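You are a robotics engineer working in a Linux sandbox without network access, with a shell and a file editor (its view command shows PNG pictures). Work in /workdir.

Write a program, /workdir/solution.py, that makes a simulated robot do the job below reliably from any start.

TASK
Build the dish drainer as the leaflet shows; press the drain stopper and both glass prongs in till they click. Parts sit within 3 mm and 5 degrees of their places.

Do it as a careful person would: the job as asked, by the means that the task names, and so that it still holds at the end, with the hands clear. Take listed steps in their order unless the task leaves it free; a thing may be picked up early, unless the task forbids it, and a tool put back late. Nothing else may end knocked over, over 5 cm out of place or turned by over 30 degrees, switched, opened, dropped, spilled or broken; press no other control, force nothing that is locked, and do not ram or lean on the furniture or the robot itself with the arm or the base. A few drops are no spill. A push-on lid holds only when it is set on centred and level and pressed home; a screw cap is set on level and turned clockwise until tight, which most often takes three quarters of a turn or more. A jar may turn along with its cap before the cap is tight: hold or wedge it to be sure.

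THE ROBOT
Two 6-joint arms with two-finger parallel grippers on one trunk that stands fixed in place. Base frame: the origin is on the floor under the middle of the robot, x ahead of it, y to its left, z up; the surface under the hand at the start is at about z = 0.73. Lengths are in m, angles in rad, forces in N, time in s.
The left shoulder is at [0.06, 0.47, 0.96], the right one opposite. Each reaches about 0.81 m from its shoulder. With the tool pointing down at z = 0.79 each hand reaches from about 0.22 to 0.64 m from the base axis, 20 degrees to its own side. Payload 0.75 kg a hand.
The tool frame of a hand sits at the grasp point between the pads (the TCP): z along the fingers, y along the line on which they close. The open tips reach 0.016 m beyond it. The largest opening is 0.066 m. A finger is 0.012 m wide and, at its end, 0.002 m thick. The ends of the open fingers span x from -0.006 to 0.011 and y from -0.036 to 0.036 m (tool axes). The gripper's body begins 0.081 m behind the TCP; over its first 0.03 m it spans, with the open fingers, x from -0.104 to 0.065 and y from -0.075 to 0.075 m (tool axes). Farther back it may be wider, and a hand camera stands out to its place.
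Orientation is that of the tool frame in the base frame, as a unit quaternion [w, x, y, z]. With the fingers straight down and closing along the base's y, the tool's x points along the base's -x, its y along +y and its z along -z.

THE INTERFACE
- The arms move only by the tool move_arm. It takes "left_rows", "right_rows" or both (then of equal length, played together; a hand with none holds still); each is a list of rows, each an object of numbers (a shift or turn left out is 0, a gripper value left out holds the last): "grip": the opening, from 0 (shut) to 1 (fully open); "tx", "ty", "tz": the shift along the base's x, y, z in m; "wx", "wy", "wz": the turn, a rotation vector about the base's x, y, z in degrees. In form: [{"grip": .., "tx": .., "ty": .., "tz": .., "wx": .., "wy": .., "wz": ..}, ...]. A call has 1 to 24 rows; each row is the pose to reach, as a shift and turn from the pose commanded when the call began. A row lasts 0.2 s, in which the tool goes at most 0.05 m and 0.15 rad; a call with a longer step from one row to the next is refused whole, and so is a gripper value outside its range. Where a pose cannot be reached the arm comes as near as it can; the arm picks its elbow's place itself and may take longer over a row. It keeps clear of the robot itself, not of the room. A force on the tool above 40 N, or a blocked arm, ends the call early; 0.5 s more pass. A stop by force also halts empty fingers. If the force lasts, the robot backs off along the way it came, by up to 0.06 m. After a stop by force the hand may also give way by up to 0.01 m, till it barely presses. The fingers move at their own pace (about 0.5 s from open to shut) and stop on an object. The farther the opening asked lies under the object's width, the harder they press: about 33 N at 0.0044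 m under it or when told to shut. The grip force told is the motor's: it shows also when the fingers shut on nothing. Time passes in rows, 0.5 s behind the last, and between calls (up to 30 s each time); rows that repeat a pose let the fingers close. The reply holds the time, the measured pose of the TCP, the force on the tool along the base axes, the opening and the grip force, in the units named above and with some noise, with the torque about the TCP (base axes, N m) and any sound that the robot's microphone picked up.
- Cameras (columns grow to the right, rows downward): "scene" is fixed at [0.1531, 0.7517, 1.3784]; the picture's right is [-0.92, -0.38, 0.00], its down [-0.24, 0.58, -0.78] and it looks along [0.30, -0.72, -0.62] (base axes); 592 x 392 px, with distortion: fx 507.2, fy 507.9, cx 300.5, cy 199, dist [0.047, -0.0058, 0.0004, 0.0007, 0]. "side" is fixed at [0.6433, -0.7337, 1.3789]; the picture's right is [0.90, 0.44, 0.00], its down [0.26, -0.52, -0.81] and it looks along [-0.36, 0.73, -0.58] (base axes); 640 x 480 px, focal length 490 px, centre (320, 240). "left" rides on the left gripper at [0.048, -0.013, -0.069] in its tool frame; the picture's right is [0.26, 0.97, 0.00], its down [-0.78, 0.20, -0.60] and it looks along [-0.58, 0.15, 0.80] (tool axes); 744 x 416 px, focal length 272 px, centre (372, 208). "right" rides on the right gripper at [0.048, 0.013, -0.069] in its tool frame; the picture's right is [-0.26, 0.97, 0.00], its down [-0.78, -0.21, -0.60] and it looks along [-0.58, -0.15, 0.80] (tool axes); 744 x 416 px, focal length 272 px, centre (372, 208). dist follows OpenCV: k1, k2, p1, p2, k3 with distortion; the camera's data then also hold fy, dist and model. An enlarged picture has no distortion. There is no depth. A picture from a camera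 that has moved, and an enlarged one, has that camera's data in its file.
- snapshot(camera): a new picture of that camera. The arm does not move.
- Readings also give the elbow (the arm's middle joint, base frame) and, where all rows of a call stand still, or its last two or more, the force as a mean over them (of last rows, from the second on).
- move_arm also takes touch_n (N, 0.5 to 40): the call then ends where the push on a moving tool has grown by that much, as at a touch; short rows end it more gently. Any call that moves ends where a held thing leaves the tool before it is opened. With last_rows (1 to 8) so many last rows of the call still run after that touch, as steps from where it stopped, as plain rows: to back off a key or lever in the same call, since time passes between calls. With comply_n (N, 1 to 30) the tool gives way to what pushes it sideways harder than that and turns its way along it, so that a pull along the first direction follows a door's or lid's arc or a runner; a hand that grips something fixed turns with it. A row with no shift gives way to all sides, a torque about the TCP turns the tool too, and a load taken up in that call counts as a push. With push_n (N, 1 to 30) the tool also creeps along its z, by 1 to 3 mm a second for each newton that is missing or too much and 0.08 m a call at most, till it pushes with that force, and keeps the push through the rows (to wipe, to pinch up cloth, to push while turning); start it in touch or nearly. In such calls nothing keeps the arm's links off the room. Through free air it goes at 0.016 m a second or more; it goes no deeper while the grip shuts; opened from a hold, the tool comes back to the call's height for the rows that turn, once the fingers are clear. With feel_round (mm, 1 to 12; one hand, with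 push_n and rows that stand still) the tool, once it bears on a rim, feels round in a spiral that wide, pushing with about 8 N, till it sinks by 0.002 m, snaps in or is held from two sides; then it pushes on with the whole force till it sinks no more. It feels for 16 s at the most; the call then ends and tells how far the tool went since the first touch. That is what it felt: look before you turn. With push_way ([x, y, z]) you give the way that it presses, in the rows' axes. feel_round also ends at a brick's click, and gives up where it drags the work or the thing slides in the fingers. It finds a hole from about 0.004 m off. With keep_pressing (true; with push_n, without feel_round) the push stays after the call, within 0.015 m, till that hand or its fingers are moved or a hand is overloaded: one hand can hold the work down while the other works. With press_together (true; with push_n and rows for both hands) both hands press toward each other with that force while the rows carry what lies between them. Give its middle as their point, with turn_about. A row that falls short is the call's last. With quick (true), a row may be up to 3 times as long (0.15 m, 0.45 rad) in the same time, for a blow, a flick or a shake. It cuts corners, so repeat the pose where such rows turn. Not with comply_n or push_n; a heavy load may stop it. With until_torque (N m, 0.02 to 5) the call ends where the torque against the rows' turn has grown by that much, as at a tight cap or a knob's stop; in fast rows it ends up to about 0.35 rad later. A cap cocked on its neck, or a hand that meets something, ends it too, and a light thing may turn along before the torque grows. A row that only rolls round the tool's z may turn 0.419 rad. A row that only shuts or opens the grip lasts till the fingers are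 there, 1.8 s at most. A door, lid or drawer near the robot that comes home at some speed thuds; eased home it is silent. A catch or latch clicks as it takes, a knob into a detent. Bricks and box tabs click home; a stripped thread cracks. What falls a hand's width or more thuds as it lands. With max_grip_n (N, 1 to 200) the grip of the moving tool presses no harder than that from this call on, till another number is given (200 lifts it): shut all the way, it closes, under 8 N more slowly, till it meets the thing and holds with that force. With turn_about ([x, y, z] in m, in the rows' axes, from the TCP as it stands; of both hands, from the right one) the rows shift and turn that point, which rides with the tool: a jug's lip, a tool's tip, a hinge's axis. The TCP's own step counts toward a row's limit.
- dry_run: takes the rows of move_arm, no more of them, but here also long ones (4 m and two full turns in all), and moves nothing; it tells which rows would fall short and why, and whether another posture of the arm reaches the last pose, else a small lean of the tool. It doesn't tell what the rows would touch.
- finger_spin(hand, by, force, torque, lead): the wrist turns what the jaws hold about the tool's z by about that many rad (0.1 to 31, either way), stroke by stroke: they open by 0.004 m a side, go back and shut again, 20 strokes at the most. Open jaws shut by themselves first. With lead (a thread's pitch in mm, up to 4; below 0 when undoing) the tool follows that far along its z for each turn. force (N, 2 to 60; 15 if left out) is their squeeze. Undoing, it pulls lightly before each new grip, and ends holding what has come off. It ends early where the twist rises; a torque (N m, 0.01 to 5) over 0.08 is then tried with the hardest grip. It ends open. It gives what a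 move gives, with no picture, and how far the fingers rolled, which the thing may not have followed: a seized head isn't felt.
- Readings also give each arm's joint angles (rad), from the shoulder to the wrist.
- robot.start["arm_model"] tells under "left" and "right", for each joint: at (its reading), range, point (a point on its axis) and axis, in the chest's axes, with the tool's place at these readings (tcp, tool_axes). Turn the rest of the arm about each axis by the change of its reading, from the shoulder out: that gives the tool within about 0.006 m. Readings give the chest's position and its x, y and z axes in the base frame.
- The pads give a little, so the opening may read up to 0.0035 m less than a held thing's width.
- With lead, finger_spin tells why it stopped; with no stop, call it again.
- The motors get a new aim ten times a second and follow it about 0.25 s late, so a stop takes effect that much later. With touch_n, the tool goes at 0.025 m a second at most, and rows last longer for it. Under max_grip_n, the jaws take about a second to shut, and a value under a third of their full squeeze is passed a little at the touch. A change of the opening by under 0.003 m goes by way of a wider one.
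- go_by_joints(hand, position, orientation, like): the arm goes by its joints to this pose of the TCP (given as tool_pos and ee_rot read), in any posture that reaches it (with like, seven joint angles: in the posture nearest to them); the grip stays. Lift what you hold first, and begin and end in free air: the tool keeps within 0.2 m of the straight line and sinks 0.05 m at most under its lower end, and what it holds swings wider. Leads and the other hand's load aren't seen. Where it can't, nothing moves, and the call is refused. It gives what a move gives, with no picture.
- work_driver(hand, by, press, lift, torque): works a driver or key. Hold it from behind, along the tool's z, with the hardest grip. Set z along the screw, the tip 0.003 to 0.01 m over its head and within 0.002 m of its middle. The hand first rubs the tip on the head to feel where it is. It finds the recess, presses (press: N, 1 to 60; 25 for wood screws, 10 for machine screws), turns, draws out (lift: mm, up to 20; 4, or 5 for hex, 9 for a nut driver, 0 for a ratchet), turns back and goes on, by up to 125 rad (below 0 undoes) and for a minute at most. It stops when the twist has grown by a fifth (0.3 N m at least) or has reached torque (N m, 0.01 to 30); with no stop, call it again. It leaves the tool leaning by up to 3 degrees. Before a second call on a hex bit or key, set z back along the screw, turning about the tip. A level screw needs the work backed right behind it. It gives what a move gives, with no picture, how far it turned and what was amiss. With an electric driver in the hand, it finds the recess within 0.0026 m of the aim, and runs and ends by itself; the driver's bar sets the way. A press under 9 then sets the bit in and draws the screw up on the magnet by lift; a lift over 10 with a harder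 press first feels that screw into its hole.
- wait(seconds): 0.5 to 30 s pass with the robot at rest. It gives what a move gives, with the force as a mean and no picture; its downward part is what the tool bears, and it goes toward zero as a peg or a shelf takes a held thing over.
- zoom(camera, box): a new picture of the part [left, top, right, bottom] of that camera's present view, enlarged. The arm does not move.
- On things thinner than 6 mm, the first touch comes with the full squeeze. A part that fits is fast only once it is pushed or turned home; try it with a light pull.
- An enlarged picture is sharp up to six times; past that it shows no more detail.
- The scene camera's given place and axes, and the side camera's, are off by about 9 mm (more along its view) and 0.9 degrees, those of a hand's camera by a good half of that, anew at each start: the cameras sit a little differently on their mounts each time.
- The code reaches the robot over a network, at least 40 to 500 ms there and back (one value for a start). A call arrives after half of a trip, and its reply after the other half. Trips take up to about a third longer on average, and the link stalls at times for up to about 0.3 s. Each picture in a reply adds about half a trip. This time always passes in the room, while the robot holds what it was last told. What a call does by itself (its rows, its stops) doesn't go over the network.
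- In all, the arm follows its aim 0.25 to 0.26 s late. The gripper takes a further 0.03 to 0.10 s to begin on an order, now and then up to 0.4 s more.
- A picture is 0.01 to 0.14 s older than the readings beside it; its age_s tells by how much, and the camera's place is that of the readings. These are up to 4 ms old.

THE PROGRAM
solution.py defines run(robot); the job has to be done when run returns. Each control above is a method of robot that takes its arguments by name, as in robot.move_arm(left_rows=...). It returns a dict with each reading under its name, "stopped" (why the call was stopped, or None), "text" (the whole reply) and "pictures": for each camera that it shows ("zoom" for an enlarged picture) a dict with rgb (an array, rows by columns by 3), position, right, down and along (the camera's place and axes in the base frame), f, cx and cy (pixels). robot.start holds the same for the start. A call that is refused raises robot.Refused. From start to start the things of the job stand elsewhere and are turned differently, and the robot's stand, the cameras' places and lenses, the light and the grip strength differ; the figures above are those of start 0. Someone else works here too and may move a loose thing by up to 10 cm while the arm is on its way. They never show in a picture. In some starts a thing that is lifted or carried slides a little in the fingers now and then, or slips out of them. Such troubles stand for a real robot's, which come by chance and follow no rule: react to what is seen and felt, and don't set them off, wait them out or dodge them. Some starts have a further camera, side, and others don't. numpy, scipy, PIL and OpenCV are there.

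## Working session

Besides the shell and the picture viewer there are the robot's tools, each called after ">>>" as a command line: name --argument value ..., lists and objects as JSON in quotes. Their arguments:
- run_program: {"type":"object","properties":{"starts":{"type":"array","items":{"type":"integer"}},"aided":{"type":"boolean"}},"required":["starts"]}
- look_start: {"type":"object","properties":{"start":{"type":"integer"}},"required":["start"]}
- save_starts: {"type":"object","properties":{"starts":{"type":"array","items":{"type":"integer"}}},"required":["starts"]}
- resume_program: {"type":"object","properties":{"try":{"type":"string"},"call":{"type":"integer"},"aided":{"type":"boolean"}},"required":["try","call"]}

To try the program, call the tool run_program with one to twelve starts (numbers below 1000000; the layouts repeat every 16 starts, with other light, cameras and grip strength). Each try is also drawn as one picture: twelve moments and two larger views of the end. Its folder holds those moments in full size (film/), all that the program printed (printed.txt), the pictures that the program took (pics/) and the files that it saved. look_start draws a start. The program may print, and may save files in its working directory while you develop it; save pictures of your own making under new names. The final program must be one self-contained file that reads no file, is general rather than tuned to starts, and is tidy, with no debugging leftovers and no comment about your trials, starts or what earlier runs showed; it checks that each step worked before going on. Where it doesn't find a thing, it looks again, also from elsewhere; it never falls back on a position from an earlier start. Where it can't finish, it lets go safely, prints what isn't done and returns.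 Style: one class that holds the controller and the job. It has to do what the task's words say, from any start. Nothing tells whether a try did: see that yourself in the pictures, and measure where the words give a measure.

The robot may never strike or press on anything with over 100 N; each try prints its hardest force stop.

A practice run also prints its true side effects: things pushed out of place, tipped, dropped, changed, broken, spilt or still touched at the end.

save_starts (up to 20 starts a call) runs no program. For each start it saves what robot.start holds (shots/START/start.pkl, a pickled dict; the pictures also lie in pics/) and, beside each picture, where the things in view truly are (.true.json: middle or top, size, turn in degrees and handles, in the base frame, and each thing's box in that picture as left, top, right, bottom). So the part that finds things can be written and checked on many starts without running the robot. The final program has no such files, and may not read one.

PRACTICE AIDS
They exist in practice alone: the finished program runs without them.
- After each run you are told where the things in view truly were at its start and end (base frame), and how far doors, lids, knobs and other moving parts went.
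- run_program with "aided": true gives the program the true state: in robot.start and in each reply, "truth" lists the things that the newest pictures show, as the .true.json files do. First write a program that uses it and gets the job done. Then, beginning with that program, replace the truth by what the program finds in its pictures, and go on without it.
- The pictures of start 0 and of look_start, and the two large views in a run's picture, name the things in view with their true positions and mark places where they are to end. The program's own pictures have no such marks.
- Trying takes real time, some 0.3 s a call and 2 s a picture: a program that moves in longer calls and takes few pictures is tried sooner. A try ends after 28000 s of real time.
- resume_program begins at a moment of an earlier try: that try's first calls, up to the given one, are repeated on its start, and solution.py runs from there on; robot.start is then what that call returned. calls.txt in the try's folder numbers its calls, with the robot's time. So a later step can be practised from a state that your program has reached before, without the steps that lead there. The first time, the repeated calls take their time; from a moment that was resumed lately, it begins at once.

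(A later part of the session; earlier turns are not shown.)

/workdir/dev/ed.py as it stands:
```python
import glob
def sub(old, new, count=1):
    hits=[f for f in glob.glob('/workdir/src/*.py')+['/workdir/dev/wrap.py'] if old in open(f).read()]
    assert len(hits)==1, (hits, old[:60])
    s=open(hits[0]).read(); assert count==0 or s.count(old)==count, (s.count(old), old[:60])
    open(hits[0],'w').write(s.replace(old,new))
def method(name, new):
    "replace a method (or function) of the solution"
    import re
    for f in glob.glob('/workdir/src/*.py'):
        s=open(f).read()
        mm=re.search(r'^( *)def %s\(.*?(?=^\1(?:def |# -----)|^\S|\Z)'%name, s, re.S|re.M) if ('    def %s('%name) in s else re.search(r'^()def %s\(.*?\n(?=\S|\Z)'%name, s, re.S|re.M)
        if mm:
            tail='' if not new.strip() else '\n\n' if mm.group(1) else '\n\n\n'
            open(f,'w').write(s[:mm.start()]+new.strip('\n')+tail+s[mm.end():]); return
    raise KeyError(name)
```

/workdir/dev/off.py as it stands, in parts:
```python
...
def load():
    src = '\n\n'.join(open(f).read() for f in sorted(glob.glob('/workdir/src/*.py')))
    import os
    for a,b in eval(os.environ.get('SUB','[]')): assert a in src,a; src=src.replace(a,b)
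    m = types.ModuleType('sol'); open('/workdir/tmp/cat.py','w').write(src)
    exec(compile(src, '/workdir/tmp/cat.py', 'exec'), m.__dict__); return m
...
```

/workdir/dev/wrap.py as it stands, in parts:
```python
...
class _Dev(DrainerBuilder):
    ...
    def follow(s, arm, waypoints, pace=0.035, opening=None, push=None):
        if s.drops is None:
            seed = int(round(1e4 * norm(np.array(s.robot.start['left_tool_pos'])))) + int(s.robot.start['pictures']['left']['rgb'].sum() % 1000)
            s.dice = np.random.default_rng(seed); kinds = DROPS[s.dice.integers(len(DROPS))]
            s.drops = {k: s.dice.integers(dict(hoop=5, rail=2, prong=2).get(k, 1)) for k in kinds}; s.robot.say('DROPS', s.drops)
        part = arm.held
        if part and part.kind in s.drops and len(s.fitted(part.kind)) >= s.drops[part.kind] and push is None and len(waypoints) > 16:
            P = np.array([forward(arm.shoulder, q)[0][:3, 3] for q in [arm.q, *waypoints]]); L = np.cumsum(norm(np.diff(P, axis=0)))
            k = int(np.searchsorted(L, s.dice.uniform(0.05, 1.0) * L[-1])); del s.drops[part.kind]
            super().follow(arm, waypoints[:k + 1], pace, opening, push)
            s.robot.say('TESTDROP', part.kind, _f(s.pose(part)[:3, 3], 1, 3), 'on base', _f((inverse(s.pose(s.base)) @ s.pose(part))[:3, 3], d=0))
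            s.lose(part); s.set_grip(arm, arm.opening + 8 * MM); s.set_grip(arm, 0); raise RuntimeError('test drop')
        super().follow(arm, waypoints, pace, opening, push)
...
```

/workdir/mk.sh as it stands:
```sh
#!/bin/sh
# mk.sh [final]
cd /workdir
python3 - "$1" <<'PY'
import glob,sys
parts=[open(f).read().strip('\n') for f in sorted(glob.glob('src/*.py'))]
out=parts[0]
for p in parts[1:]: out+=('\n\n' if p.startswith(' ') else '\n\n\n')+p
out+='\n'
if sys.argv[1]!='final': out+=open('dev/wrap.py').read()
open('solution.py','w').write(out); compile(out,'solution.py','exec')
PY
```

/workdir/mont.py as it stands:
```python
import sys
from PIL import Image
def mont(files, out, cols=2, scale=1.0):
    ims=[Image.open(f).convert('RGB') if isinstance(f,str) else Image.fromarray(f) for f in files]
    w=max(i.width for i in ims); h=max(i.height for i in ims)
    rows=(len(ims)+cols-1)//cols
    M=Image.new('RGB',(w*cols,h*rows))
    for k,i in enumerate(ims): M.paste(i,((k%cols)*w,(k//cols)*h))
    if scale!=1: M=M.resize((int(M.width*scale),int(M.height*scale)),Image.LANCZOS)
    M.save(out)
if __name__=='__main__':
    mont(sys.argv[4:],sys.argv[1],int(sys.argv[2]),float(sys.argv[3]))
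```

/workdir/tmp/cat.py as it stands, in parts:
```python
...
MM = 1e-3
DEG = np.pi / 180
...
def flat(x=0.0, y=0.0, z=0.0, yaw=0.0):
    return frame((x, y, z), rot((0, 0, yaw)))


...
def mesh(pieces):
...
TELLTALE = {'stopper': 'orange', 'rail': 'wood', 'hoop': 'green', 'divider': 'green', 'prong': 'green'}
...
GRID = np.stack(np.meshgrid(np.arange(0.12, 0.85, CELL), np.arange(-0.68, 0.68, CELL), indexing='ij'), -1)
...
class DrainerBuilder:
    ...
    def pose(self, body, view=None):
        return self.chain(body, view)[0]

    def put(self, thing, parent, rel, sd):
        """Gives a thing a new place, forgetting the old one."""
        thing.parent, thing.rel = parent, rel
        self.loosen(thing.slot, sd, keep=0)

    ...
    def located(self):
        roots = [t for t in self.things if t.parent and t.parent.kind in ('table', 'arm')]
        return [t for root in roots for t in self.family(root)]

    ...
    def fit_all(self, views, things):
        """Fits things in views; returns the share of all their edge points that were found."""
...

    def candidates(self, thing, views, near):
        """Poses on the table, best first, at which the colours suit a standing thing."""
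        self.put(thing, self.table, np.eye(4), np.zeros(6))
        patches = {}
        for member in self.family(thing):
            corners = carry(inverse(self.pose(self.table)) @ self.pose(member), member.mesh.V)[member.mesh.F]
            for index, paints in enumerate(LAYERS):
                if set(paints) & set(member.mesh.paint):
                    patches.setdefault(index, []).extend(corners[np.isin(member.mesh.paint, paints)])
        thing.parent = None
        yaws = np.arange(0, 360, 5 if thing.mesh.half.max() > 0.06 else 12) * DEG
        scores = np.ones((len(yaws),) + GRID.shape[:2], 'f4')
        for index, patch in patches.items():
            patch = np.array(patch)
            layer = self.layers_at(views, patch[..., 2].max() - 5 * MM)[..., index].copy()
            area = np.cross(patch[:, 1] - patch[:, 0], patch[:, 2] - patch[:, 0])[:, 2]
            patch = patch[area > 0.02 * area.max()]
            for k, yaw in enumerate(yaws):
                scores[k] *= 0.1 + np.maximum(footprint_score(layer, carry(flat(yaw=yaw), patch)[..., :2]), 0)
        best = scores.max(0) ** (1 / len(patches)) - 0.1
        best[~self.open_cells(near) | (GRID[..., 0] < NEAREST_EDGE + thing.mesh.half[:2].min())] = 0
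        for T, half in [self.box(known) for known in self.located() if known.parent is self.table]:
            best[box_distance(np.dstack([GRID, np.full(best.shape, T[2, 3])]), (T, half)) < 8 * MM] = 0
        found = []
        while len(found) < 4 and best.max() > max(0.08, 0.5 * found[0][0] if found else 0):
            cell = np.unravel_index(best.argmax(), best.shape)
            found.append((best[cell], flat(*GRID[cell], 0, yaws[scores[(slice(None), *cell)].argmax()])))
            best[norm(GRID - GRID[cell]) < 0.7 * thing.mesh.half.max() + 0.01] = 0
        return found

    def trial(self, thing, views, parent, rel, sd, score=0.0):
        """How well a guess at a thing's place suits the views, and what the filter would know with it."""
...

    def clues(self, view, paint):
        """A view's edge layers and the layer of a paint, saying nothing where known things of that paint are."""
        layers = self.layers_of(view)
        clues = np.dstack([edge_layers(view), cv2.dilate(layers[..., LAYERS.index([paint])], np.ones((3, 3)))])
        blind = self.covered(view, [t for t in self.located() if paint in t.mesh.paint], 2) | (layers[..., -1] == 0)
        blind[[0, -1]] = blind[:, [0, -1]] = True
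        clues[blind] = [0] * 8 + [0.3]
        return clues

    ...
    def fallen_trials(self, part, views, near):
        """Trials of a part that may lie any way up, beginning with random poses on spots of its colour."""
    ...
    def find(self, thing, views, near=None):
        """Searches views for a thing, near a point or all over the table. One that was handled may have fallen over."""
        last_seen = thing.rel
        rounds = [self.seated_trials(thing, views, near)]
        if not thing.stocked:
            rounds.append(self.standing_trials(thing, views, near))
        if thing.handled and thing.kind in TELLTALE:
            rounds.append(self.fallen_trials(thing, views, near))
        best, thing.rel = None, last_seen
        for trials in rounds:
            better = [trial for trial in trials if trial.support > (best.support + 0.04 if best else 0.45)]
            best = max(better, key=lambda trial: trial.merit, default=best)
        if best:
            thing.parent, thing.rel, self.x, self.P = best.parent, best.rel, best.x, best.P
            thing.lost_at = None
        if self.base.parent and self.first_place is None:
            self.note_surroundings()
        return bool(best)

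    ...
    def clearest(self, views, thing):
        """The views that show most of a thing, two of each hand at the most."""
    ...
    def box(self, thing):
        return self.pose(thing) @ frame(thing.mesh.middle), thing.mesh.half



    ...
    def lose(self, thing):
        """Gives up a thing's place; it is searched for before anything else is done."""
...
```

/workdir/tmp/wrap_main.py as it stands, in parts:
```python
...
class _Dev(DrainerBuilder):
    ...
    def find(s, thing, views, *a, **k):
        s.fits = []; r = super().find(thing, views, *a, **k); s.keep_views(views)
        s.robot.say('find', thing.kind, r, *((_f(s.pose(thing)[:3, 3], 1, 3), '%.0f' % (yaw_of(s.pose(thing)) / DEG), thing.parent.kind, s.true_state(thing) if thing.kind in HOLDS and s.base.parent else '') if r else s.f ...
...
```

>>> run_program --starts '[0,5,6,7,8,9,12,13,21]' --aided true

```text
start 0: the program ran to its end; ended at 89 s after 50 calls; force stops 0; side effects: none; picture: runs/038_start0/film.png
truly, at the start (base frame, m): drainer base middle [0.494, -0.008, 0.742], turned -89.0 degrees; drainer rail middle [0.273, 0.077, 0.741], turned -92.0 degrees; drainer rail middle [0.328, -0.156, 0.741], turned -76.0 degrees; plate hoop middle [0.434, 0.403, 0.789], turned -82.0 degrees; plate hoop middle [0.439, 0.365, 0.789], turned -82.0 degrees; plate hoop middle [0.444, 0.327, 0.789], turned -82.0 degrees; plate hoop middle [0.449, 0.29, 0.789], turned -82.0 degrees; plate hoop middle [0.454, 0.252, 0.789], turned -82.0 degrees; cutlery cup middle [0.439, -0.251, 0.775], turned -87.0 degrees; cup divider middle [0.412, -0.374, 0.792], turned -81.0 degrees; glass prong middle [0.618, -0.279, 0.793], turned 99.0 degrees; glass prong middle [0.626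, -0.331, 0.793], turned 99.0 degrees; drain stopper middle [0.308, -0.292, 0.743], turned -37.0 degrees; hoop holder middle [0.444, 0.327, 0.752], turned -82.0 degrees; divider rack middle [0.412, -0.374, 0.75], turned -81.0 degrees; prong holder middle [0.622, -0.305, 0.74], turned -81.0 degrees
truly, at the end (base frame, m): drainer base middle [0.494, -0.008, 0.742], turned -89.0 degrees; drainer rail middle [0.273, 0.077, 0.741], turned -92.0 degrees; drainer rail middle [0.328, -0.156, 0.741], turned -76.0 degrees; plate hoop middle [0.434, 0.403, 0.789], turned -82.0 degrees; plate hoop middle [0.439, 0.365, 0.789], turned -82.0 degrees; plate hoop middle [0.444, 0.327, 0.789], turned -82.0 degrees; plate hoop middle [0.449, 0.29, 0.789], turned -82.0 degrees; plate hoop middle [0.454, 0.252, 0.789], turned -82.0 degrees; cutlery cup middle [0.527, -0.289, 0.758], turned -86.0 degrees; cup divider middle [0.412, -0.374, 0.792], turned -81.0 degrees; glass prong middle [0.618, -0.279, 0.793], turned 99.0 degrees; glass prong middle [0.626, -0.331, 0.793], turned 99.0 degrees; drain stopper middle [0.308, -0.292, 0.743], turned -37.0 degrees; prong holder middle [0.622, -0.305, 0.74], turned -81.0 degrees; divider rack middle [0.412, -0.374, 0.75], turned -81.0 degrees; leaflet middle [0.727, -0.001, 0.863], turned -91.0 degrees
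90

start 5: the program ran to its end; ended at 100 s after 62 calls; force stops 0; side effects: none; picture: runs/038_start5/film.png
truly, at the start (base frame, m): drainer base middle [0.458, -0.071, 0.742], turned -88.0 degrees; drainer rail middle [0.271, 0.098, 0.741], turned 116.0 degrees; drainer rail middle [0.271, -0.167, 0.741], turned -109.0 degrees; plate hoop middle [0.495, 0.345, 0.789], turned -71.0 degrees; plate hoop middle [0.507, 0.309, 0.789], turned -71.0 degrees; plate hoop middle [0.52, 0.273, 0.789], turned -71.0 degrees; plate hoop middle [0.532, 0.237, 0.789], turned -71.0 degrees; plate hoop middle [0.545, 0.201, 0.789], turned -71.0 degrees; cutlery cup middle [0.294, -0.419, 0.775], turned -78.0 degrees; cup divider middle [0.285, -0.318, 0.792], turned -96.0 degrees; glass prong middle [0.549, -0.337, 0.793], turned 62.0 degrees; glass prong middle [0.524, -0.383, 0.793], turned 62.0 degrees; drain stopper middle [0.412, -0.439, 0.743], turned -85.0 degrees; divider rack middle [0.285, -0.318, 0.75], turned -96.0 degrees; hoop holder middle [0.52, 0.273, 0.752], turned -71.0 degrees; prong holder middle [0.537, -0.36, 0.74], turned -118.0 degrees
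truly, at the end (base frame, m): drainer base middle [0.458, -0.071, 0.742], turned -88.0 degrees; drainer rail middle [0.271, 0.098, 0.741], turned 116.0 degrees; drainer rail middle [0.271, -0.167, 0.741], turned -109.0 degrees; plate hoop middle [0.495, 0.345, 0.789], turned -71.0 degrees; plate hoop middle [0.507, 0.309, 0.789], turned -71.0 degrees; plate hoop middle [0.52, 0.273, 0.789], turned -71.0 degrees; plate hoop middle [0.532, 0.237, 0.789], turned -71.0 degrees; plate hoop middle [0.545, 0.201, 0.789], turned -71.0 degrees; cutlery cup middle [0.492, -0.279, 0.775], turned -86.0 degrees; cup divider middle [0.285, -0.318, 0.792], turned -96.0 degrees; glass prong middle [0.549, -0.337, 0.793], turned 62.0 degrees; glass prong middle [0.524, -0.383, 0.793], turned 62.0 degrees; drain stopper middle [0.412, -0.439, 0.743], turned -85.0 degrees; prong holder middle [0.537, -0.36, 0.74], turned -118.0 degrees; leaflet middle [0.687, -0.07, 0.863], turned -90.0 degrees; divider rack middle [0.285, -0.318, 0.75], turned -96.0 degrees
0

start 6: the program ran to its end; ended at 78 s after 49 calls; force stops 0; side effects: none; picture: runs/038_start6/film.png
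truly, at the start (base frame, m): drainer base middle [0.42, -0.047, 0.742], turned -89.0 degrees; drainer rail middle [0.269, 0.088, 0.741], turned 89.0 degrees; drainer rail middle [0.263, -0.155, 0.741], turned -84.0 degrees; plate hoop middle [0.481, 0.342, 0.789], turned -107.0 degrees; plate hoop middle [0.47, 0.306, 0.789], turned -107.0 degrees; plate hoop middle [0.459, 0.269, 0.789], turned -107.0 degrees; plate hoop middle [0.449, 0.233, 0.789], turned -107.0 degrees; plate hoop middle [0.438, 0.196, 0.789], turned -107.0 degrees; cutlery cup middle [0.307, -0.379, 0.775], turned 8.0 degrees; cup divider middle [0.435, -0.37, 0.792], turned -85.0 degrees; glass prong middle [0.522, -0.333, 0.793], turned 87.0 degrees; glass prong middle [0.519, -0.385, 0.793], turned 87.0 degrees; drain stopper middle [0.235, -0.287, 0.743], turned -136.0 degrees; hoop holder middle [0.459, 0.269, 0.752], turned -107.0 degrees; divider rack middle [0.435, -0.37, 0.75], turned -85.0 degrees; leaflet middle [0.678, -0.093, 0.863], turned -89.0 degrees
truly, at the end (base frame, m): drainer base middle [0.42, -0.047, 0.742], turned -89.0 degrees; drainer rail middle [0.269, 0.088, 0.741], turned 89.0 degrees; drainer rail middle [0.263, -0.155, 0.741], turned -84.0 degrees; plate hoop middle [0.481, 0.342, 0.789], turned -107.0 degrees; plate hoop middle [0.47, 0.306, 0.789], turned -107.0 degrees; plate hoop middle [0.459, 0.269, 0.789], turned -107.0 degrees; plate hoop middle [0.449, 0.233, 0.789], turned -107.0 degrees; plate hoop middle [0.438, 0.196, 0.789], turned -107.0 degrees; cutlery cup middle [0.475, -0.275, 0.769], turned -85.0 degrees; cup divider middle [0.435, -0.37, 0.792], turned -85.0 degrees; glass prong middle [0.522, -0.334, 0.793], turned 87.0 degrees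; glass prong middle [0.519, -0.386, 0.793], turned 87.0 degrees; drain stopper middle [0.235, -0.287, 0.743], turned -136.0 degrees; prong holder middle [0.521, -0.36, 0.74], turned -93.0 degrees; divider rack middle [0.435, -0.37, 0.75], turned -85.0 degrees; leaflet middle [0.678, -0.093, 0.863], turned -89.0 degrees
74

start 7: the program ran to its end; ended at 83 s after 50 calls; force stops 0; side effects: none; picture: runs/038_start7/film.png
truly, at the start (base frame, m): drainer base middle [0.471, -0.08, 0.742], turned -93.0 degrees; drainer rail middle [0.364, 0.214, 0.741], turned 108.0 degrees; drainer rail middle [0.287, 0.059, 0.741], turned -89.0 degrees; plate hoop middle [0.538, 0.351, 0.789], turned -98.0 degrees; plate hoop middle [0.533, 0.313, 0.789], turned -98.0 degrees; plate hoop middle [0.527, 0.276, 0.789], turned -98.0 degrees; plate hoop middle [0.522, 0.238, 0.789], turned -98.0 degrees; plate hoop middle [0.516, 0.2, 0.789], turned -98.0 degrees; cutlery cup middle [0.299, -0.235, 0.775], turned -175.0 degrees; cup divider middle [0.48, -0.449, 0.792], turned -65.0 degrees; glass prong middle [0.566, -0.293, 0.793], turned 95.0 degrees; glass prong middle [0.571, -0.345, 0.793], turned 95.0 degrees; drain stopper middle [0.321, -0.124, 0.743], turned -153.0 degrees; hoop holder middle [0.527, 0.276, 0.752], turned -98.0 degrees; prong holder middle [0.568, -0.319, 0.74], turned -85.0 degrees
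truly, at the end (base frame, m): drainer base middle [0.471, -0.08, 0.742], turned -93.0 degrees; drainer rail middle [0.364, 0.214, 0.741], turned 108.0 degrees; drainer rail middle [0.287, 0.059, 0.741], turned -89.0 degrees; plate hoop middle [0.538, 0.351, 0.789], turned -98.0 degrees; plate hoop middle [0.533, 0.313, 0.789], turned -98.0 degrees; plate hoop middle [0.527, 0.276, 0.789], turned -98.0 degrees; plate hoop middle [0.522, 0.238, 0.789], turned -98.0 degrees; plate hoop middle [0.516, 0.2, 0.789], turned -98.0 degrees; cutlery cup middle [0.403, -0.189, 0.797], turned 141.0 degrees; cup divider middle [0.48, -0.449, 0.792], turned -65.0 degrees; glass prong middle [0.566, -0.293, 0.793], turned 95.0 degrees; glass prong middle [0.571, -0.345, 0.793], turned 95.0 degrees; drain stopper middle [0.321, -0.124, 0.743], turned -153.0 degrees; prong holder middle [0.568, -0.319, 0.74], turned -85.0 degrees; leaflet middle [0.727, -0.116, 0.863], turned -91.0 degrees; divider rack middle [0.48, -0.449, 0.75], turned -65.0 degrees
9

start 8: the program ran to its end; ended at 90 s after 49 calls; force stops 0; side effects: none; picture: runs/038_start8/film.png
truly, at the start (base frame, m): drainer base middle [0.468, -0.022, 0.742], turned -89.0 degrees; drainer rail middle [0.299, 0.111, 0.741], turned -80.0 degrees; drainer rail middle [0.328, -0.118, 0.741], turned -90.0 degrees; plate hoop middle [0.499, 0.406, 0.789], turned -96.0 degrees; plate hoop middle [0.495, 0.369, 0.789], turned -96.0 degrees; plate hoop middle [0.491, 0.331, 0.789], turned -96.0 degrees; plate hoop middle [0.487, 0.293, 0.789], turned -96.0 degrees; plate hoop middle [0.484, 0.255, 0.789], turned -96.0 degrees; cutlery cup middle [0.338, -0.343, 0.775], turned -115.0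 degrees; cup divider middle [0.435, -0.386, 0.792], turned -97.0 degrees; glass prong middle [0.568, -0.276, 0.793], turned 91.0 degrees; glass prong middle [0.568, -0.328, 0.793], turned 91.0 degrees; drain stopper middle [0.283, -0.251, 0.743], turned -162.0 degrees; hoop holder middle [0.491, 0.331, 0.752], turned -96.0 degrees; divider rack middle [0.435, -0.386, 0.75], turned -97.0 degrees; prong holder middle [0.568, -0.302, 0.74], turned -89.0 degrees
truly, at the end (base frame, m): drainer base middle [0.468, -0.022, 0.742], turned -89.0 degrees; drainer rail middle [0.299, 0.111, 0.741], turned -80.0 degrees; drainer rail middle [0.328, -0.118, 0.741], turned -90.0 degrees; plate hoop middle [0.499, 0.406, 0.789], turned -96.0 degrees; plate hoop middle [0.495, 0.369, 0.789], turned -96.0 degrees; plate hoop middle [0.491, 0.331, 0.789], turned -96.0 degrees; plate hoop middle [0.487, 0.293, 0.789], turned -96.0 degrees; plate hoop middle [0.484, 0.255, 0.789], turned -96.0 degrees; cutlery cup middle [0.441, -0.246, 0.775], turned -101.0 degrees; cup divider middle [0.435, -0.386, 0.792], turned -97.0 degrees; glass prong middle [0.568, -0.276, 0.793], turned 91.0 degrees; glass prong middle [0.568, -0.328, 0.793], turned 91.0 degrees; drain stopper middle [0.283, -0.251, 0.743], turned -162.0 degrees; prong holder middle [0.568, -0.302, 0.74], turned -89.0 degrees; divider rack middle [0.435, -0.386, 0.75], turned -97.0 degrees; leaflet middle [0.709, 0.059, 0.863], turned -89.0 degrees
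0

start 9: the program ran to its end; ended at 95 s after 49 calls; force stops 0; side effects: none; picture: runs/038_start9/film.png
truly, at the start (base frame, m): drainer base middle [0.488, -0.054, 0.742], turned -88.0 degrees; drainer rail middle [0.302, 0.19, 0.741], turned 75.0 degrees; drainer rail middle [0.313, -0.098, 0.741], turned 112.0 degrees; plate hoop middle [0.439, 0.314, 0.789], turned -93.0 degrees; plate hoop middle [0.437, 0.276, 0.789], turned -93.0 degrees; plate hoop middle [0.435, 0.238, 0.789], turned -93.0 degrees; plate hoop middle [0.433, 0.2, 0.789], turned -93.0 degrees; plate hoop middle [0.431, 0.162, 0.789], turned -93.0 degrees; cutlery cup middle [0.45, -0.299, 0.775], turned -168.0 degrees; cup divider middle [0.519, -0.448, 0.792], turned -73.0 degrees; glass prong middle [0.548, -0.263, 0.793], turned 90.0 degrees; glass prong middle [0.548, -0.315, 0.793], turned 90.0 degrees; drain stopper middle [0.383, -0.346, 0.743], turned -88.0 degrees; hoop holder middle [0.435, 0.238, 0.752], turned -93.0 degrees; prong holder middle [0.548, -0.289, 0.74], turned -90.0 degrees; divider rack middle [0.519, -0.448, 0.75], turned -73.0 degrees
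truly, at the end (base frame, m): drainer base middle [0.488, -0.054, 0.742], turned -88.0 degrees; drainer rail middle [0.302, 0.19, 0.741], turned 75.0 degrees; drainer rail middle [0.313, -0.098, 0.741], turned 112.0 degrees; plate hoop middle [0.439, 0.314, 0.789], turned -93.0 degrees; plate hoop middle [0.437, 0.276, 0.789], turned -93.0 degrees; plate hoop middle [0.435, 0.238, 0.789], turned -93.0 degrees; plate hoop middle [0.433, 0.2, 0.789], turned -93.0 degrees; plate hoop middle [0.431, 0.162, 0.789], turned -93.0 degrees; cutlery cup middle [0.4, -0.331, 0.758], turned -21.0 degrees; cup divider middle [0.519, -0.448, 0.792], turned -73.0 degrees; glass prong middle [0.548, -0.263, 0.793], turned 90.0 degrees; glass prong middle [0.548, -0.315, 0.793], turned 90.0 degrees; drain stopper middle [0.335, -0.371, 0.74], turned -54.0 degrees; prong holder middle [0.548, -0.289, 0.74], turned -90.0 degrees; divider rack middle [0.519, -0.448, 0.75], turned -73.0 degrees; leaflet middle [0.719, -0.086, 0.863], turned -90.0 degrees
90

start 12: the program ran to its end; ended at 87 s after 49 calls; force stops 0; side effects: none; picture: runs/038_start12/film.png
truly, at the start (base frame, m): drainer base middle [0.474, -0.095, 0.742], turned -92.0 degrees; drainer rail middle [0.303, 0.167, 0.741], turned -103.0 degrees; drainer rail middle [0.325, -0.089, 0.741], turned -86.0 degrees; plate hoop middle [0.495, 0.3, 0.789], turned -112.0 degrees; plate hoop middle [0.481, 0.265, 0.789], turned -112.0 degrees; plate hoop middle [0.466, 0.23, 0.789], turned -112.0 degrees; plate hoop middle [0.452, 0.194, 0.789], turned -112.0 degrees; plate hoop middle [0.437, 0.159, 0.789], turned -112.0 degrees; cutlery cup middle [0.431, -0.313, 0.775], turned -94.0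 degrees; cup divider middle [0.448, -0.404, 0.792], turned -55.0 degrees; glass prong middle [0.565, -0.309, 0.793], turned 90.0 degrees; glass prong middle [0.564, -0.361, 0.793], turned 90.0 degrees; drain stopper middle [0.371, -0.372, 0.743], turned 85.0 degrees; hoop holder middle [0.466, 0.23, 0.752], turned -112.0 degrees; divider rack middle [0.448, -0.404, 0.75], turned -55.0 degrees; prong holder middle [0.564, -0.335, 0.74], turned -90.0 degrees
truly, at the end (base frame, m): drainer base middle [0.474, -0.095, 0.742], turned -92.0 degrees; drainer rail middle [0.303, 0.167, 0.741], turned -103.0 degrees; drainer rail middle [0.325, -0.089, 0.741], turned -86.0 degrees; plate hoop middle [0.495, 0.3, 0.789], turned -112.0 degrees; plate hoop middle [0.481, 0.265, 0.789], turned -112.0 degrees; plate hoop middle [0.466, 0.23, 0.789], turned -112.0 degrees; plate hoop middle [0.452, 0.194, 0.789], turned -112.0 degrees; plate hoop middle [0.437, 0.159, 0.789], turned -112.0 degrees; cutlery cup middle [0.486, -0.323, 0.763], turned -98.0 degrees; cup divider middle [0.447, -0.405, 0.792], turned -55.0 degrees; glass prong middle [0.565, -0.309, 0.793], turned 90.0 degrees; glass prong middle [0.564, -0.361, 0.793], turned 90.0 degrees; drain stopper middle [0.371, -0.372, 0.743], turned 85.0 degrees; divider rack middle [0.447, -0.405, 0.75], turned -55.0 degrees; prong holder middle [0.564, -0.335, 0.74], turned -90.0 degrees; leaflet middle [0.711, -0.076, 0.863], turned -91.0 degrees
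84

start 13: the program ran to its end; ended at 84 s after 49 calls; force stops 0; side effects: none; picture: runs/038_start13/film.png
truly, at the start (base frame, m): drainer base middle [0.543, -0.07, 0.742], turned -90.0 degrees; drainer rail middle [0.369, -0.004, 0.741], turned -115.0 degrees; drainer rail middle [0.366, -0.306, 0.741], turned 91.0 degrees; plate hoop middle [0.567, 0.336, 0.789], turned -98.0 degrees; plate hoop middle [0.561, 0.299, 0.789], turned -98.0 degrees; plate hoop middle [0.556, 0.261, 0.789], turned -98.0 degrees; plate hoop middle [0.551, 0.223, 0.789], turned -98.0 degrees; plate hoop middle [0.546, 0.186, 0.789], turned -98.0 degrees; cutlery cup middle [0.595, -0.423, 0.775], turned -75.0 degrees; cup divider middle [0.481, -0.313, 0.792], turned -63.0 degrees; glass prong middle [0.597, -0.284, 0.793], turned 88.0 degrees; glass prong middle [0.595, -0.336, 0.793], turned 88.0 degrees; drain stopper middle [0.423, -0.495, 0.743], turned -177.0 degrees; divider rack middle [0.481, -0.313, 0.75], turned -63.0 degrees; prong holder middle [0.596, -0.31, 0.74], turned -92.0 degrees; hoop holder middle [0.556, 0.261, 0.752], turned -98.0 degrees
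truly, at the end (base frame, m): drainer base middle [0.543, -0.07, 0.742], turned -90.0 degrees; drainer rail middle [0.369, -0.004, 0.741], turned -115.0 degrees; drainer rail middle [0.366, -0.306, 0.741], turned 91.0 degrees; plate hoop middle [0.567, 0.336, 0.789], turned -98.0 degrees; plate hoop middle [0.561, 0.299, 0.789], turned -98.0 degrees; plate hoop middle [0.556, 0.261, 0.789], turned -98.0 degrees; plate hoop middle [0.551, 0.223, 0.789], turned -98.0 degrees; plate hoop middle [0.546, 0.186, 0.789], turned -98.0 degrees; cutlery cup middle [0.586, -0.225, 0.778], turned -89.0 degrees; cup divider middle [0.481, -0.313, 0.792], turned -63.0 degrees; glass prong middle [0.597, -0.285, 0.793], turned 90.0 degrees; glass prong middle [0.595, -0.337, 0.793], turned 88.0 degrees; drain stopper middle [0.423, -0.495, 0.743], turned -177.0 degrees; prong holder middle [0.596, -0.311, 0.74], turned -92.0 degrees; divider rack middle [0.481, -0.313, 0.75], turned -63.0 degrees; leaflet middle [0.768, -0.106, 0.863], turned -91.0 degrees
90

start 21: the program ran to its end; ended at 77 s after 49 calls; force stops 0; side effects: none; picture: runs/038_start21/film.png
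truly, at the start (base frame, m): drainer base middle [0.458, -0.071, 0.742], turned -88.0 degrees; drainer rail middle [0.271, 0.098, 0.741], turned 116.0 degrees; drainer rail middle [0.27, -0.167, 0.741], turned -109.0 degrees; plate hoop middle [0.495, 0.345, 0.789], turned -71.0 degrees; plate hoop middle [0.507, 0.309, 0.789], turned -71.0 degrees; plate hoop middle [0.52, 0.273, 0.789], turned -71.0 degrees; plate hoop middle [0.532, 0.237, 0.789], turned -71.0 degrees; plate hoop middle [0.545, 0.201, 0.789], turned -71.0 degrees; cutlery cup middle [0.294, -0.419, 0.775], turned -78.0 degrees; cup divider middle [0.284, -0.318, 0.792], turned -96.0 degrees; glass prong middle [0.549, -0.338, 0.793], turned 61.0 degrees; glass prong middle [0.524, -0.383, 0.793], turned 61.0 degrees; drain stopper middle [0.412, -0.439, 0.743], turned -85.0 degrees; divider rack middle [0.284, -0.318, 0.75], turned -96.0 degrees; prong holder middle [0.537, -0.361, 0.74], turned -119.0 degrees; hoop holder middle [0.52, 0.273, 0.752], turned -71.0 degrees
truly, at the end (base frame, m): drainer base middle [0.458, -0.071, 0.742], turned -88.0 degrees; drainer rail middle [0.271, 0.098, 0.741], turned 116.0 degrees; drainer rail middle [0.27, -0.167, 0.741], turned -109.0 degrees; plate hoop middle [0.495, 0.345, 0.789], turned -71.0 degrees; plate hoop middle [0.507, 0.309, 0.789], turned -71.0 degrees; plate hoop middle [0.52, 0.273, 0.789], turned -71.0 degrees; plate hoop middle [0.532, 0.237, 0.789], turned -71.0 degrees; plate hoop middle [0.545, 0.201, 0.789], turned -71.0 degrees; cutlery cup middle [0.45, -0.268, 0.775], turned -86.0 degrees; cup divider middle [0.284, -0.318, 0.792], turned -96.0 degrees; glass prong middle [0.549, -0.338, 0.793], turned 61.0 degrees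; glass prong middle [0.524, -0.383, 0.793], turned 61.0 degrees; drain stopper middle [0.412, -0.439, 0.743], turned -85.0 degrees; prong holder middle [0.537, -0.361, 0.74], turned -119.0 degrees; divider rack middle [0.284, -0.318, 0.75], turned -96.0 degrees; leaflet middle [0.687, -0.07, 0.863], turned -90.0 degrees
0
```

```bash
cd /workdir/dev; python3 - <<'PY'
import pickle,cv2,numpy as np
ims=[]
for S in (0,6,7,9,12,13):
    st,far,close,c,C=pickle.load(open(f'../runs/038_start{S}/cup.pkl','rb'))
    row=[cv2.resize(v.image,None,fx=.55,fy=.55,interpolation=cv2.INTER_AREA) for v in (far[0],far[2],close[0])]
    ims.append(np.hstack(row))
cv2.imwrite('../tmp/a.png',np.vstack(ims)[...,::-1])
PY
```

```text
(no output)
```

View /workdir/tmp/a.png

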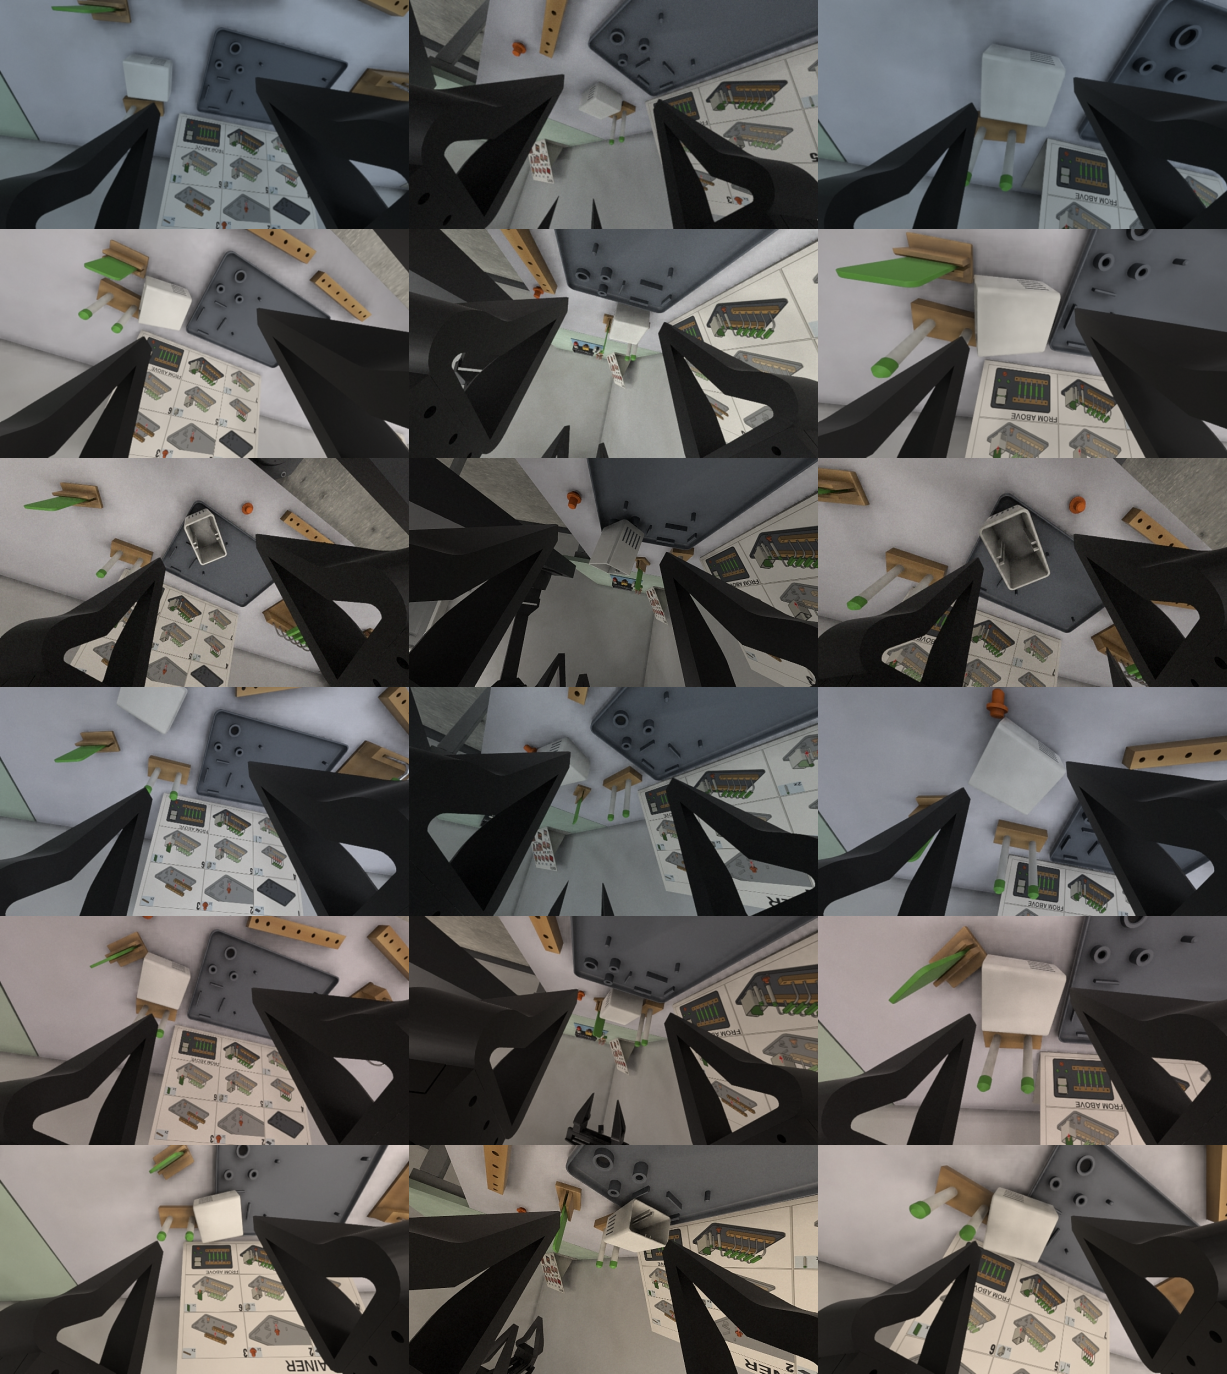

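```bash
cd /workdir/dev; cat replay.py | head -40; cat > t74.py <<'PY'
"t74.py starts: find the dropped cup"
from off import *
m=load(); np.set_printoptions(precision=3,suppress=True)
for S in sys.argv[1:]:
    st,far,close,c,C=pickle.load(open(f'../runs/038_start{S}/cup.pkl','rb'))
    b=object.__new__(m.DrainerBuilder); vars(b).update(st); p=st['dropped']
    for v in far+close: v.image=v.image.astype('f4')
    out=[]; t=time.time()
    for views,near in ((far,p.lost_at),(close,c)):
        r=b.find(p,views,near)
        out.append('%s tilt %.0f sup %.2f'%((b.box(p)[0][:3,3]-c)*1e3//1,np.degrees(np.arccos(min(1,b.pose(p)[2,2]))),b.fit_all(b.clearest(views,p),[p])) if r else 'none')
        if r: b.lose(p)
    print(S,'true tilt',C['tilt'],out,'%.0fs'%(time.time()-t),flush=True)
PY
python3 t74.py 0 6 9 12 13 7 5 8 21; SUB="[(\"'prong': 'green'}\",\"'prong': 'green', 'cup': 'rim'}\")]" python3 t74.py 0 6 9 12 13 7 5 8 21
```

```text
"replay a logged run offline up to a call"
from off import *
from PIL import Image
class Halt(BaseException): pass
class Replay:
    Refused=ValueError
    def __init__(s,d,stop):
        s.d,s.stop,s.n=d,stop,0; s.L=[x for x in readlog(d) if x[0]!='view']; s.start=s.reply(0)
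    def reply(s,n):
        r=s.L[n][3]
        for c,p in r['pictures'].items():
            if p['file'] in picmap(s.d): p['rgb']=np.array(Image.open(picmap(s.d)[p['file']]).convert('RGB'))
        return r
    def __getattr__(s,name):
        def call(**k):
            s.n+=1
            if s.n>s.stop or s.n>=len(s.L): raise Halt
            if s.L[s.n][0]!=name and not {name,s.L[s.n][0]}=={'zoom','snapshot'}: print('MISMATCH',s.n,name,s.L[s.n][0]); raise Halt
            return s.reply(s.n)
        return call
def module(d):
    src=open('/workdir/tmp/sol_%s.py'%d[:3]).read().split('# ================= development')[0]
    m=types.ModuleType('sol'); exec(compile(src,'/workdir/tmp/sol_%s.py'%d[:3],'exec'),m.__dict__); return m
def at_view(d,n,new=None):
    "state right after the picture of call n was taken; returns module, builder, views"
    cache=f'/workdir/tmp/state_{d}_{n}.pkl'; m=module(d)
    if not os.path.exists(cache):
        r=Replay(d,n); b=m.DrainerBuilder(r); views=[]; nv=b.new_view
        def new_view(*a,**k):
            views.append(nv(*a,**k))
            if r.n>=n: raise Halt
            return views[-1]
        b.new_view=new_view
        try: b.build()
        except Halt: pass
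        del b.new_view; b.robot=types.SimpleNamespace(start=r.start)
        pickle.dump((b.__dict__,views[-8:]),open(cache,'wb'))
    state,views=pickle.load(open(cache,'rb')); m=new or m
    b=m.DrainerBuilder.__new__(m.DrainerBuilder); b.__dict__.update(state)
    return m,b,views
0 true tilt 90 ['none', 'none'] 1s
6 true tilt 74 ['none', 'none'] 1s
9 true tilt 90 ['[209. 219.  17.] tilt 0 sup 0.53', 'none'] 1s
12 true tilt 84 ['none', 'none'] 1s
13 true tilt 90 ['[74. 89. -4.] tilt 0 sup 0.44', 'none'] 2s
7 true tilt 9 ['none', 'none'] 1s
5 true tilt 0 ['[ 2.  5. -1.] tilt 0 sup 0.67', '[ 3.  4. -1.] tilt 0 sup 0.72'] 1s
8 true tilt 0 ['[ 2. -1. -1.] tilt 0 sup 0.75', '[ 2. -1.  0.] tilt 0 sup 0.77'] 1s
21 true tilt 0 ['[ 2.  0. -1.] tilt 0 sup 0.70', '[ 2. -1.  0.] tilt 0 sup 0.75'] 1s
0 true tilt 90 ['none', '[ 38. 174.  52.] tilt 159 sup 0.64'] 6s
6 true tilt 74 ['[142.  51.  13.] tilt 128 sup 0.50', '[132.  55.  98.] tilt 148 sup 0.42'] 6s
9 true tilt 90 ['[209. 219.  17.] tilt 0 sup 0.53', 'none'] 6s
12 true tilt 84 ['none', '[  16. -186.   97.] tilt 64 sup 0.50'] 6s
13 true tilt 90 ['[74. 89. -4.] tilt 0 sup 0.45', 'none'] 7s
7 true tilt 9 ['none', 'none'] 6s
5 true tilt 0 ['[ 2.  5. -1.] tilt 0 sup 0.67', '[ 3.  4. -1.] tilt 0 sup 0.72'] 7s
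8 true tilt 0 ['[ 2. -1. -1.] tilt 0 sup 0.75', '[ 2. -1.  0.] tilt 0 sup 0.77'] 6s
21 true tilt 0 ['[ 2.  0. -1.] tilt 0 sup 0.70', '[ 2. -1.  0.] tilt 0 sup 0.75'] 6s
```

```bash
cd /workdir/dev; python3 - <<'PY'
from ed import *
sub('''        for T, half in [self.box(known) for known in self.located() if known.parent is self.table]:
''','''        for T, half in [self.box(known) for known in self.located() if known.parent is self.table and known is not on]:
''')
sub('''    def candidates(self, thing, views, near):
        """Poses on the table, best first, at which the colours suit a standing thing."""
        self.put(thing, self.table, np.eye(4), np.zeros(6))
''','''    def candidates(self, thing, views, near, on=None):
        """Poses on the table or on another thing, best first, at which the colours suit a standing thing."""
        height = 2 * on.mesh.half[2] if on else 0
        self.put(thing, self.table, flat(z=height), np.zeros(6))
''')
sub("flat(*GRID[cell], 0, yaws","flat(*GRID[cell], height, yaws")
sub('''    def clues(self''','''    def askew_trials(self, part, views, near):
        """Trials of a part that has landed more or less upright on the base."""
        return [self.trial(part, views, self.table, rel, [6 * MM, 6 * MM, 4 * MM] + [6 * DEG] * 3, score)
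                for score, rel in self.candidates(part, views, near, on=self.base)]

    def clues(self''')
sub('''        if thing.handled and thing.kind in TELLTALE:
            rounds.append(self.fallen_trials(thing, views, near))
''','''        if thing.handled and thing is not self.base:
            rounds.append((self.fallen_trials if thing.kind in TELLTALE else self.askew_trials)(thing, views, near))
''')
PY
python3 t74.py 0 6 9 12 13 7 5 8 21
```

```text
0 true tilt 90 ['none', 'none'] 3s
6 true tilt 74 ['none', 'none'] 2s
9 true tilt 90 ['[209. 219.  17.] tilt 0 sup 0.53', 'none'] 3s
12 true tilt 84 ['none', 'none'] 2s
13 true tilt 90 ['[74. 89. -4.] tilt 0 sup 0.45', 'none'] 3s
7 true tilt 9 ['[-2. -1. -3.] tilt 6 sup 0.74', '[-3. -1. -2.] tilt 5 sup 0.68'] 3s
5 true tilt 0 ['[ 2.  5. -1.] tilt 0 sup 0.67', '[ 3.  4. -1.] tilt 0 sup 0.72'] 3s
8 true tilt 0 ['[ 2. -1. -1.] tilt 0 sup 0.75', '[ 2. -1.  0.] tilt 0 sup 0.77'] 2s
21 true tilt 0 ['[ 2.  0. -1.] tilt 0 sup 0.70', '[ 2. -1.  0.] tilt 0 sup 0.75'] 3s
```

```bash
cd /workdir; python3 - <<'PY'
s=open('dev/wrap.py').read()
import re
s=re.sub(r"DROPS = \[.*?\];","DROPS = [('hoop','prong'),('hoop','divider'),('hoop','cup')];",s,1)
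s=s.replace("s.dice.integers(dict(hoop=5, rail=2, prong=2).get(k, 1))","int(s.dice.integers(2 * (k == 'hoop'), dict(hoop=5, rail=2, prong=2).get(k, 1)))")
s=s.replace("s.dice.uniform(0.05, 1.0)","s.dice.uniform(0.93 if part.kind == 'cup' else 0.6, 1.0)")
open('dev/wrap.py','w').write(s)
PY
./mk.sh final; python3 dev/chk.py; ./mk.sh; cp solution.py tmp/sol_039.py
```

```text
lines 2130 long []
<stdin>:3: DeprecationWarning: 'count' is passed as positional argument
```

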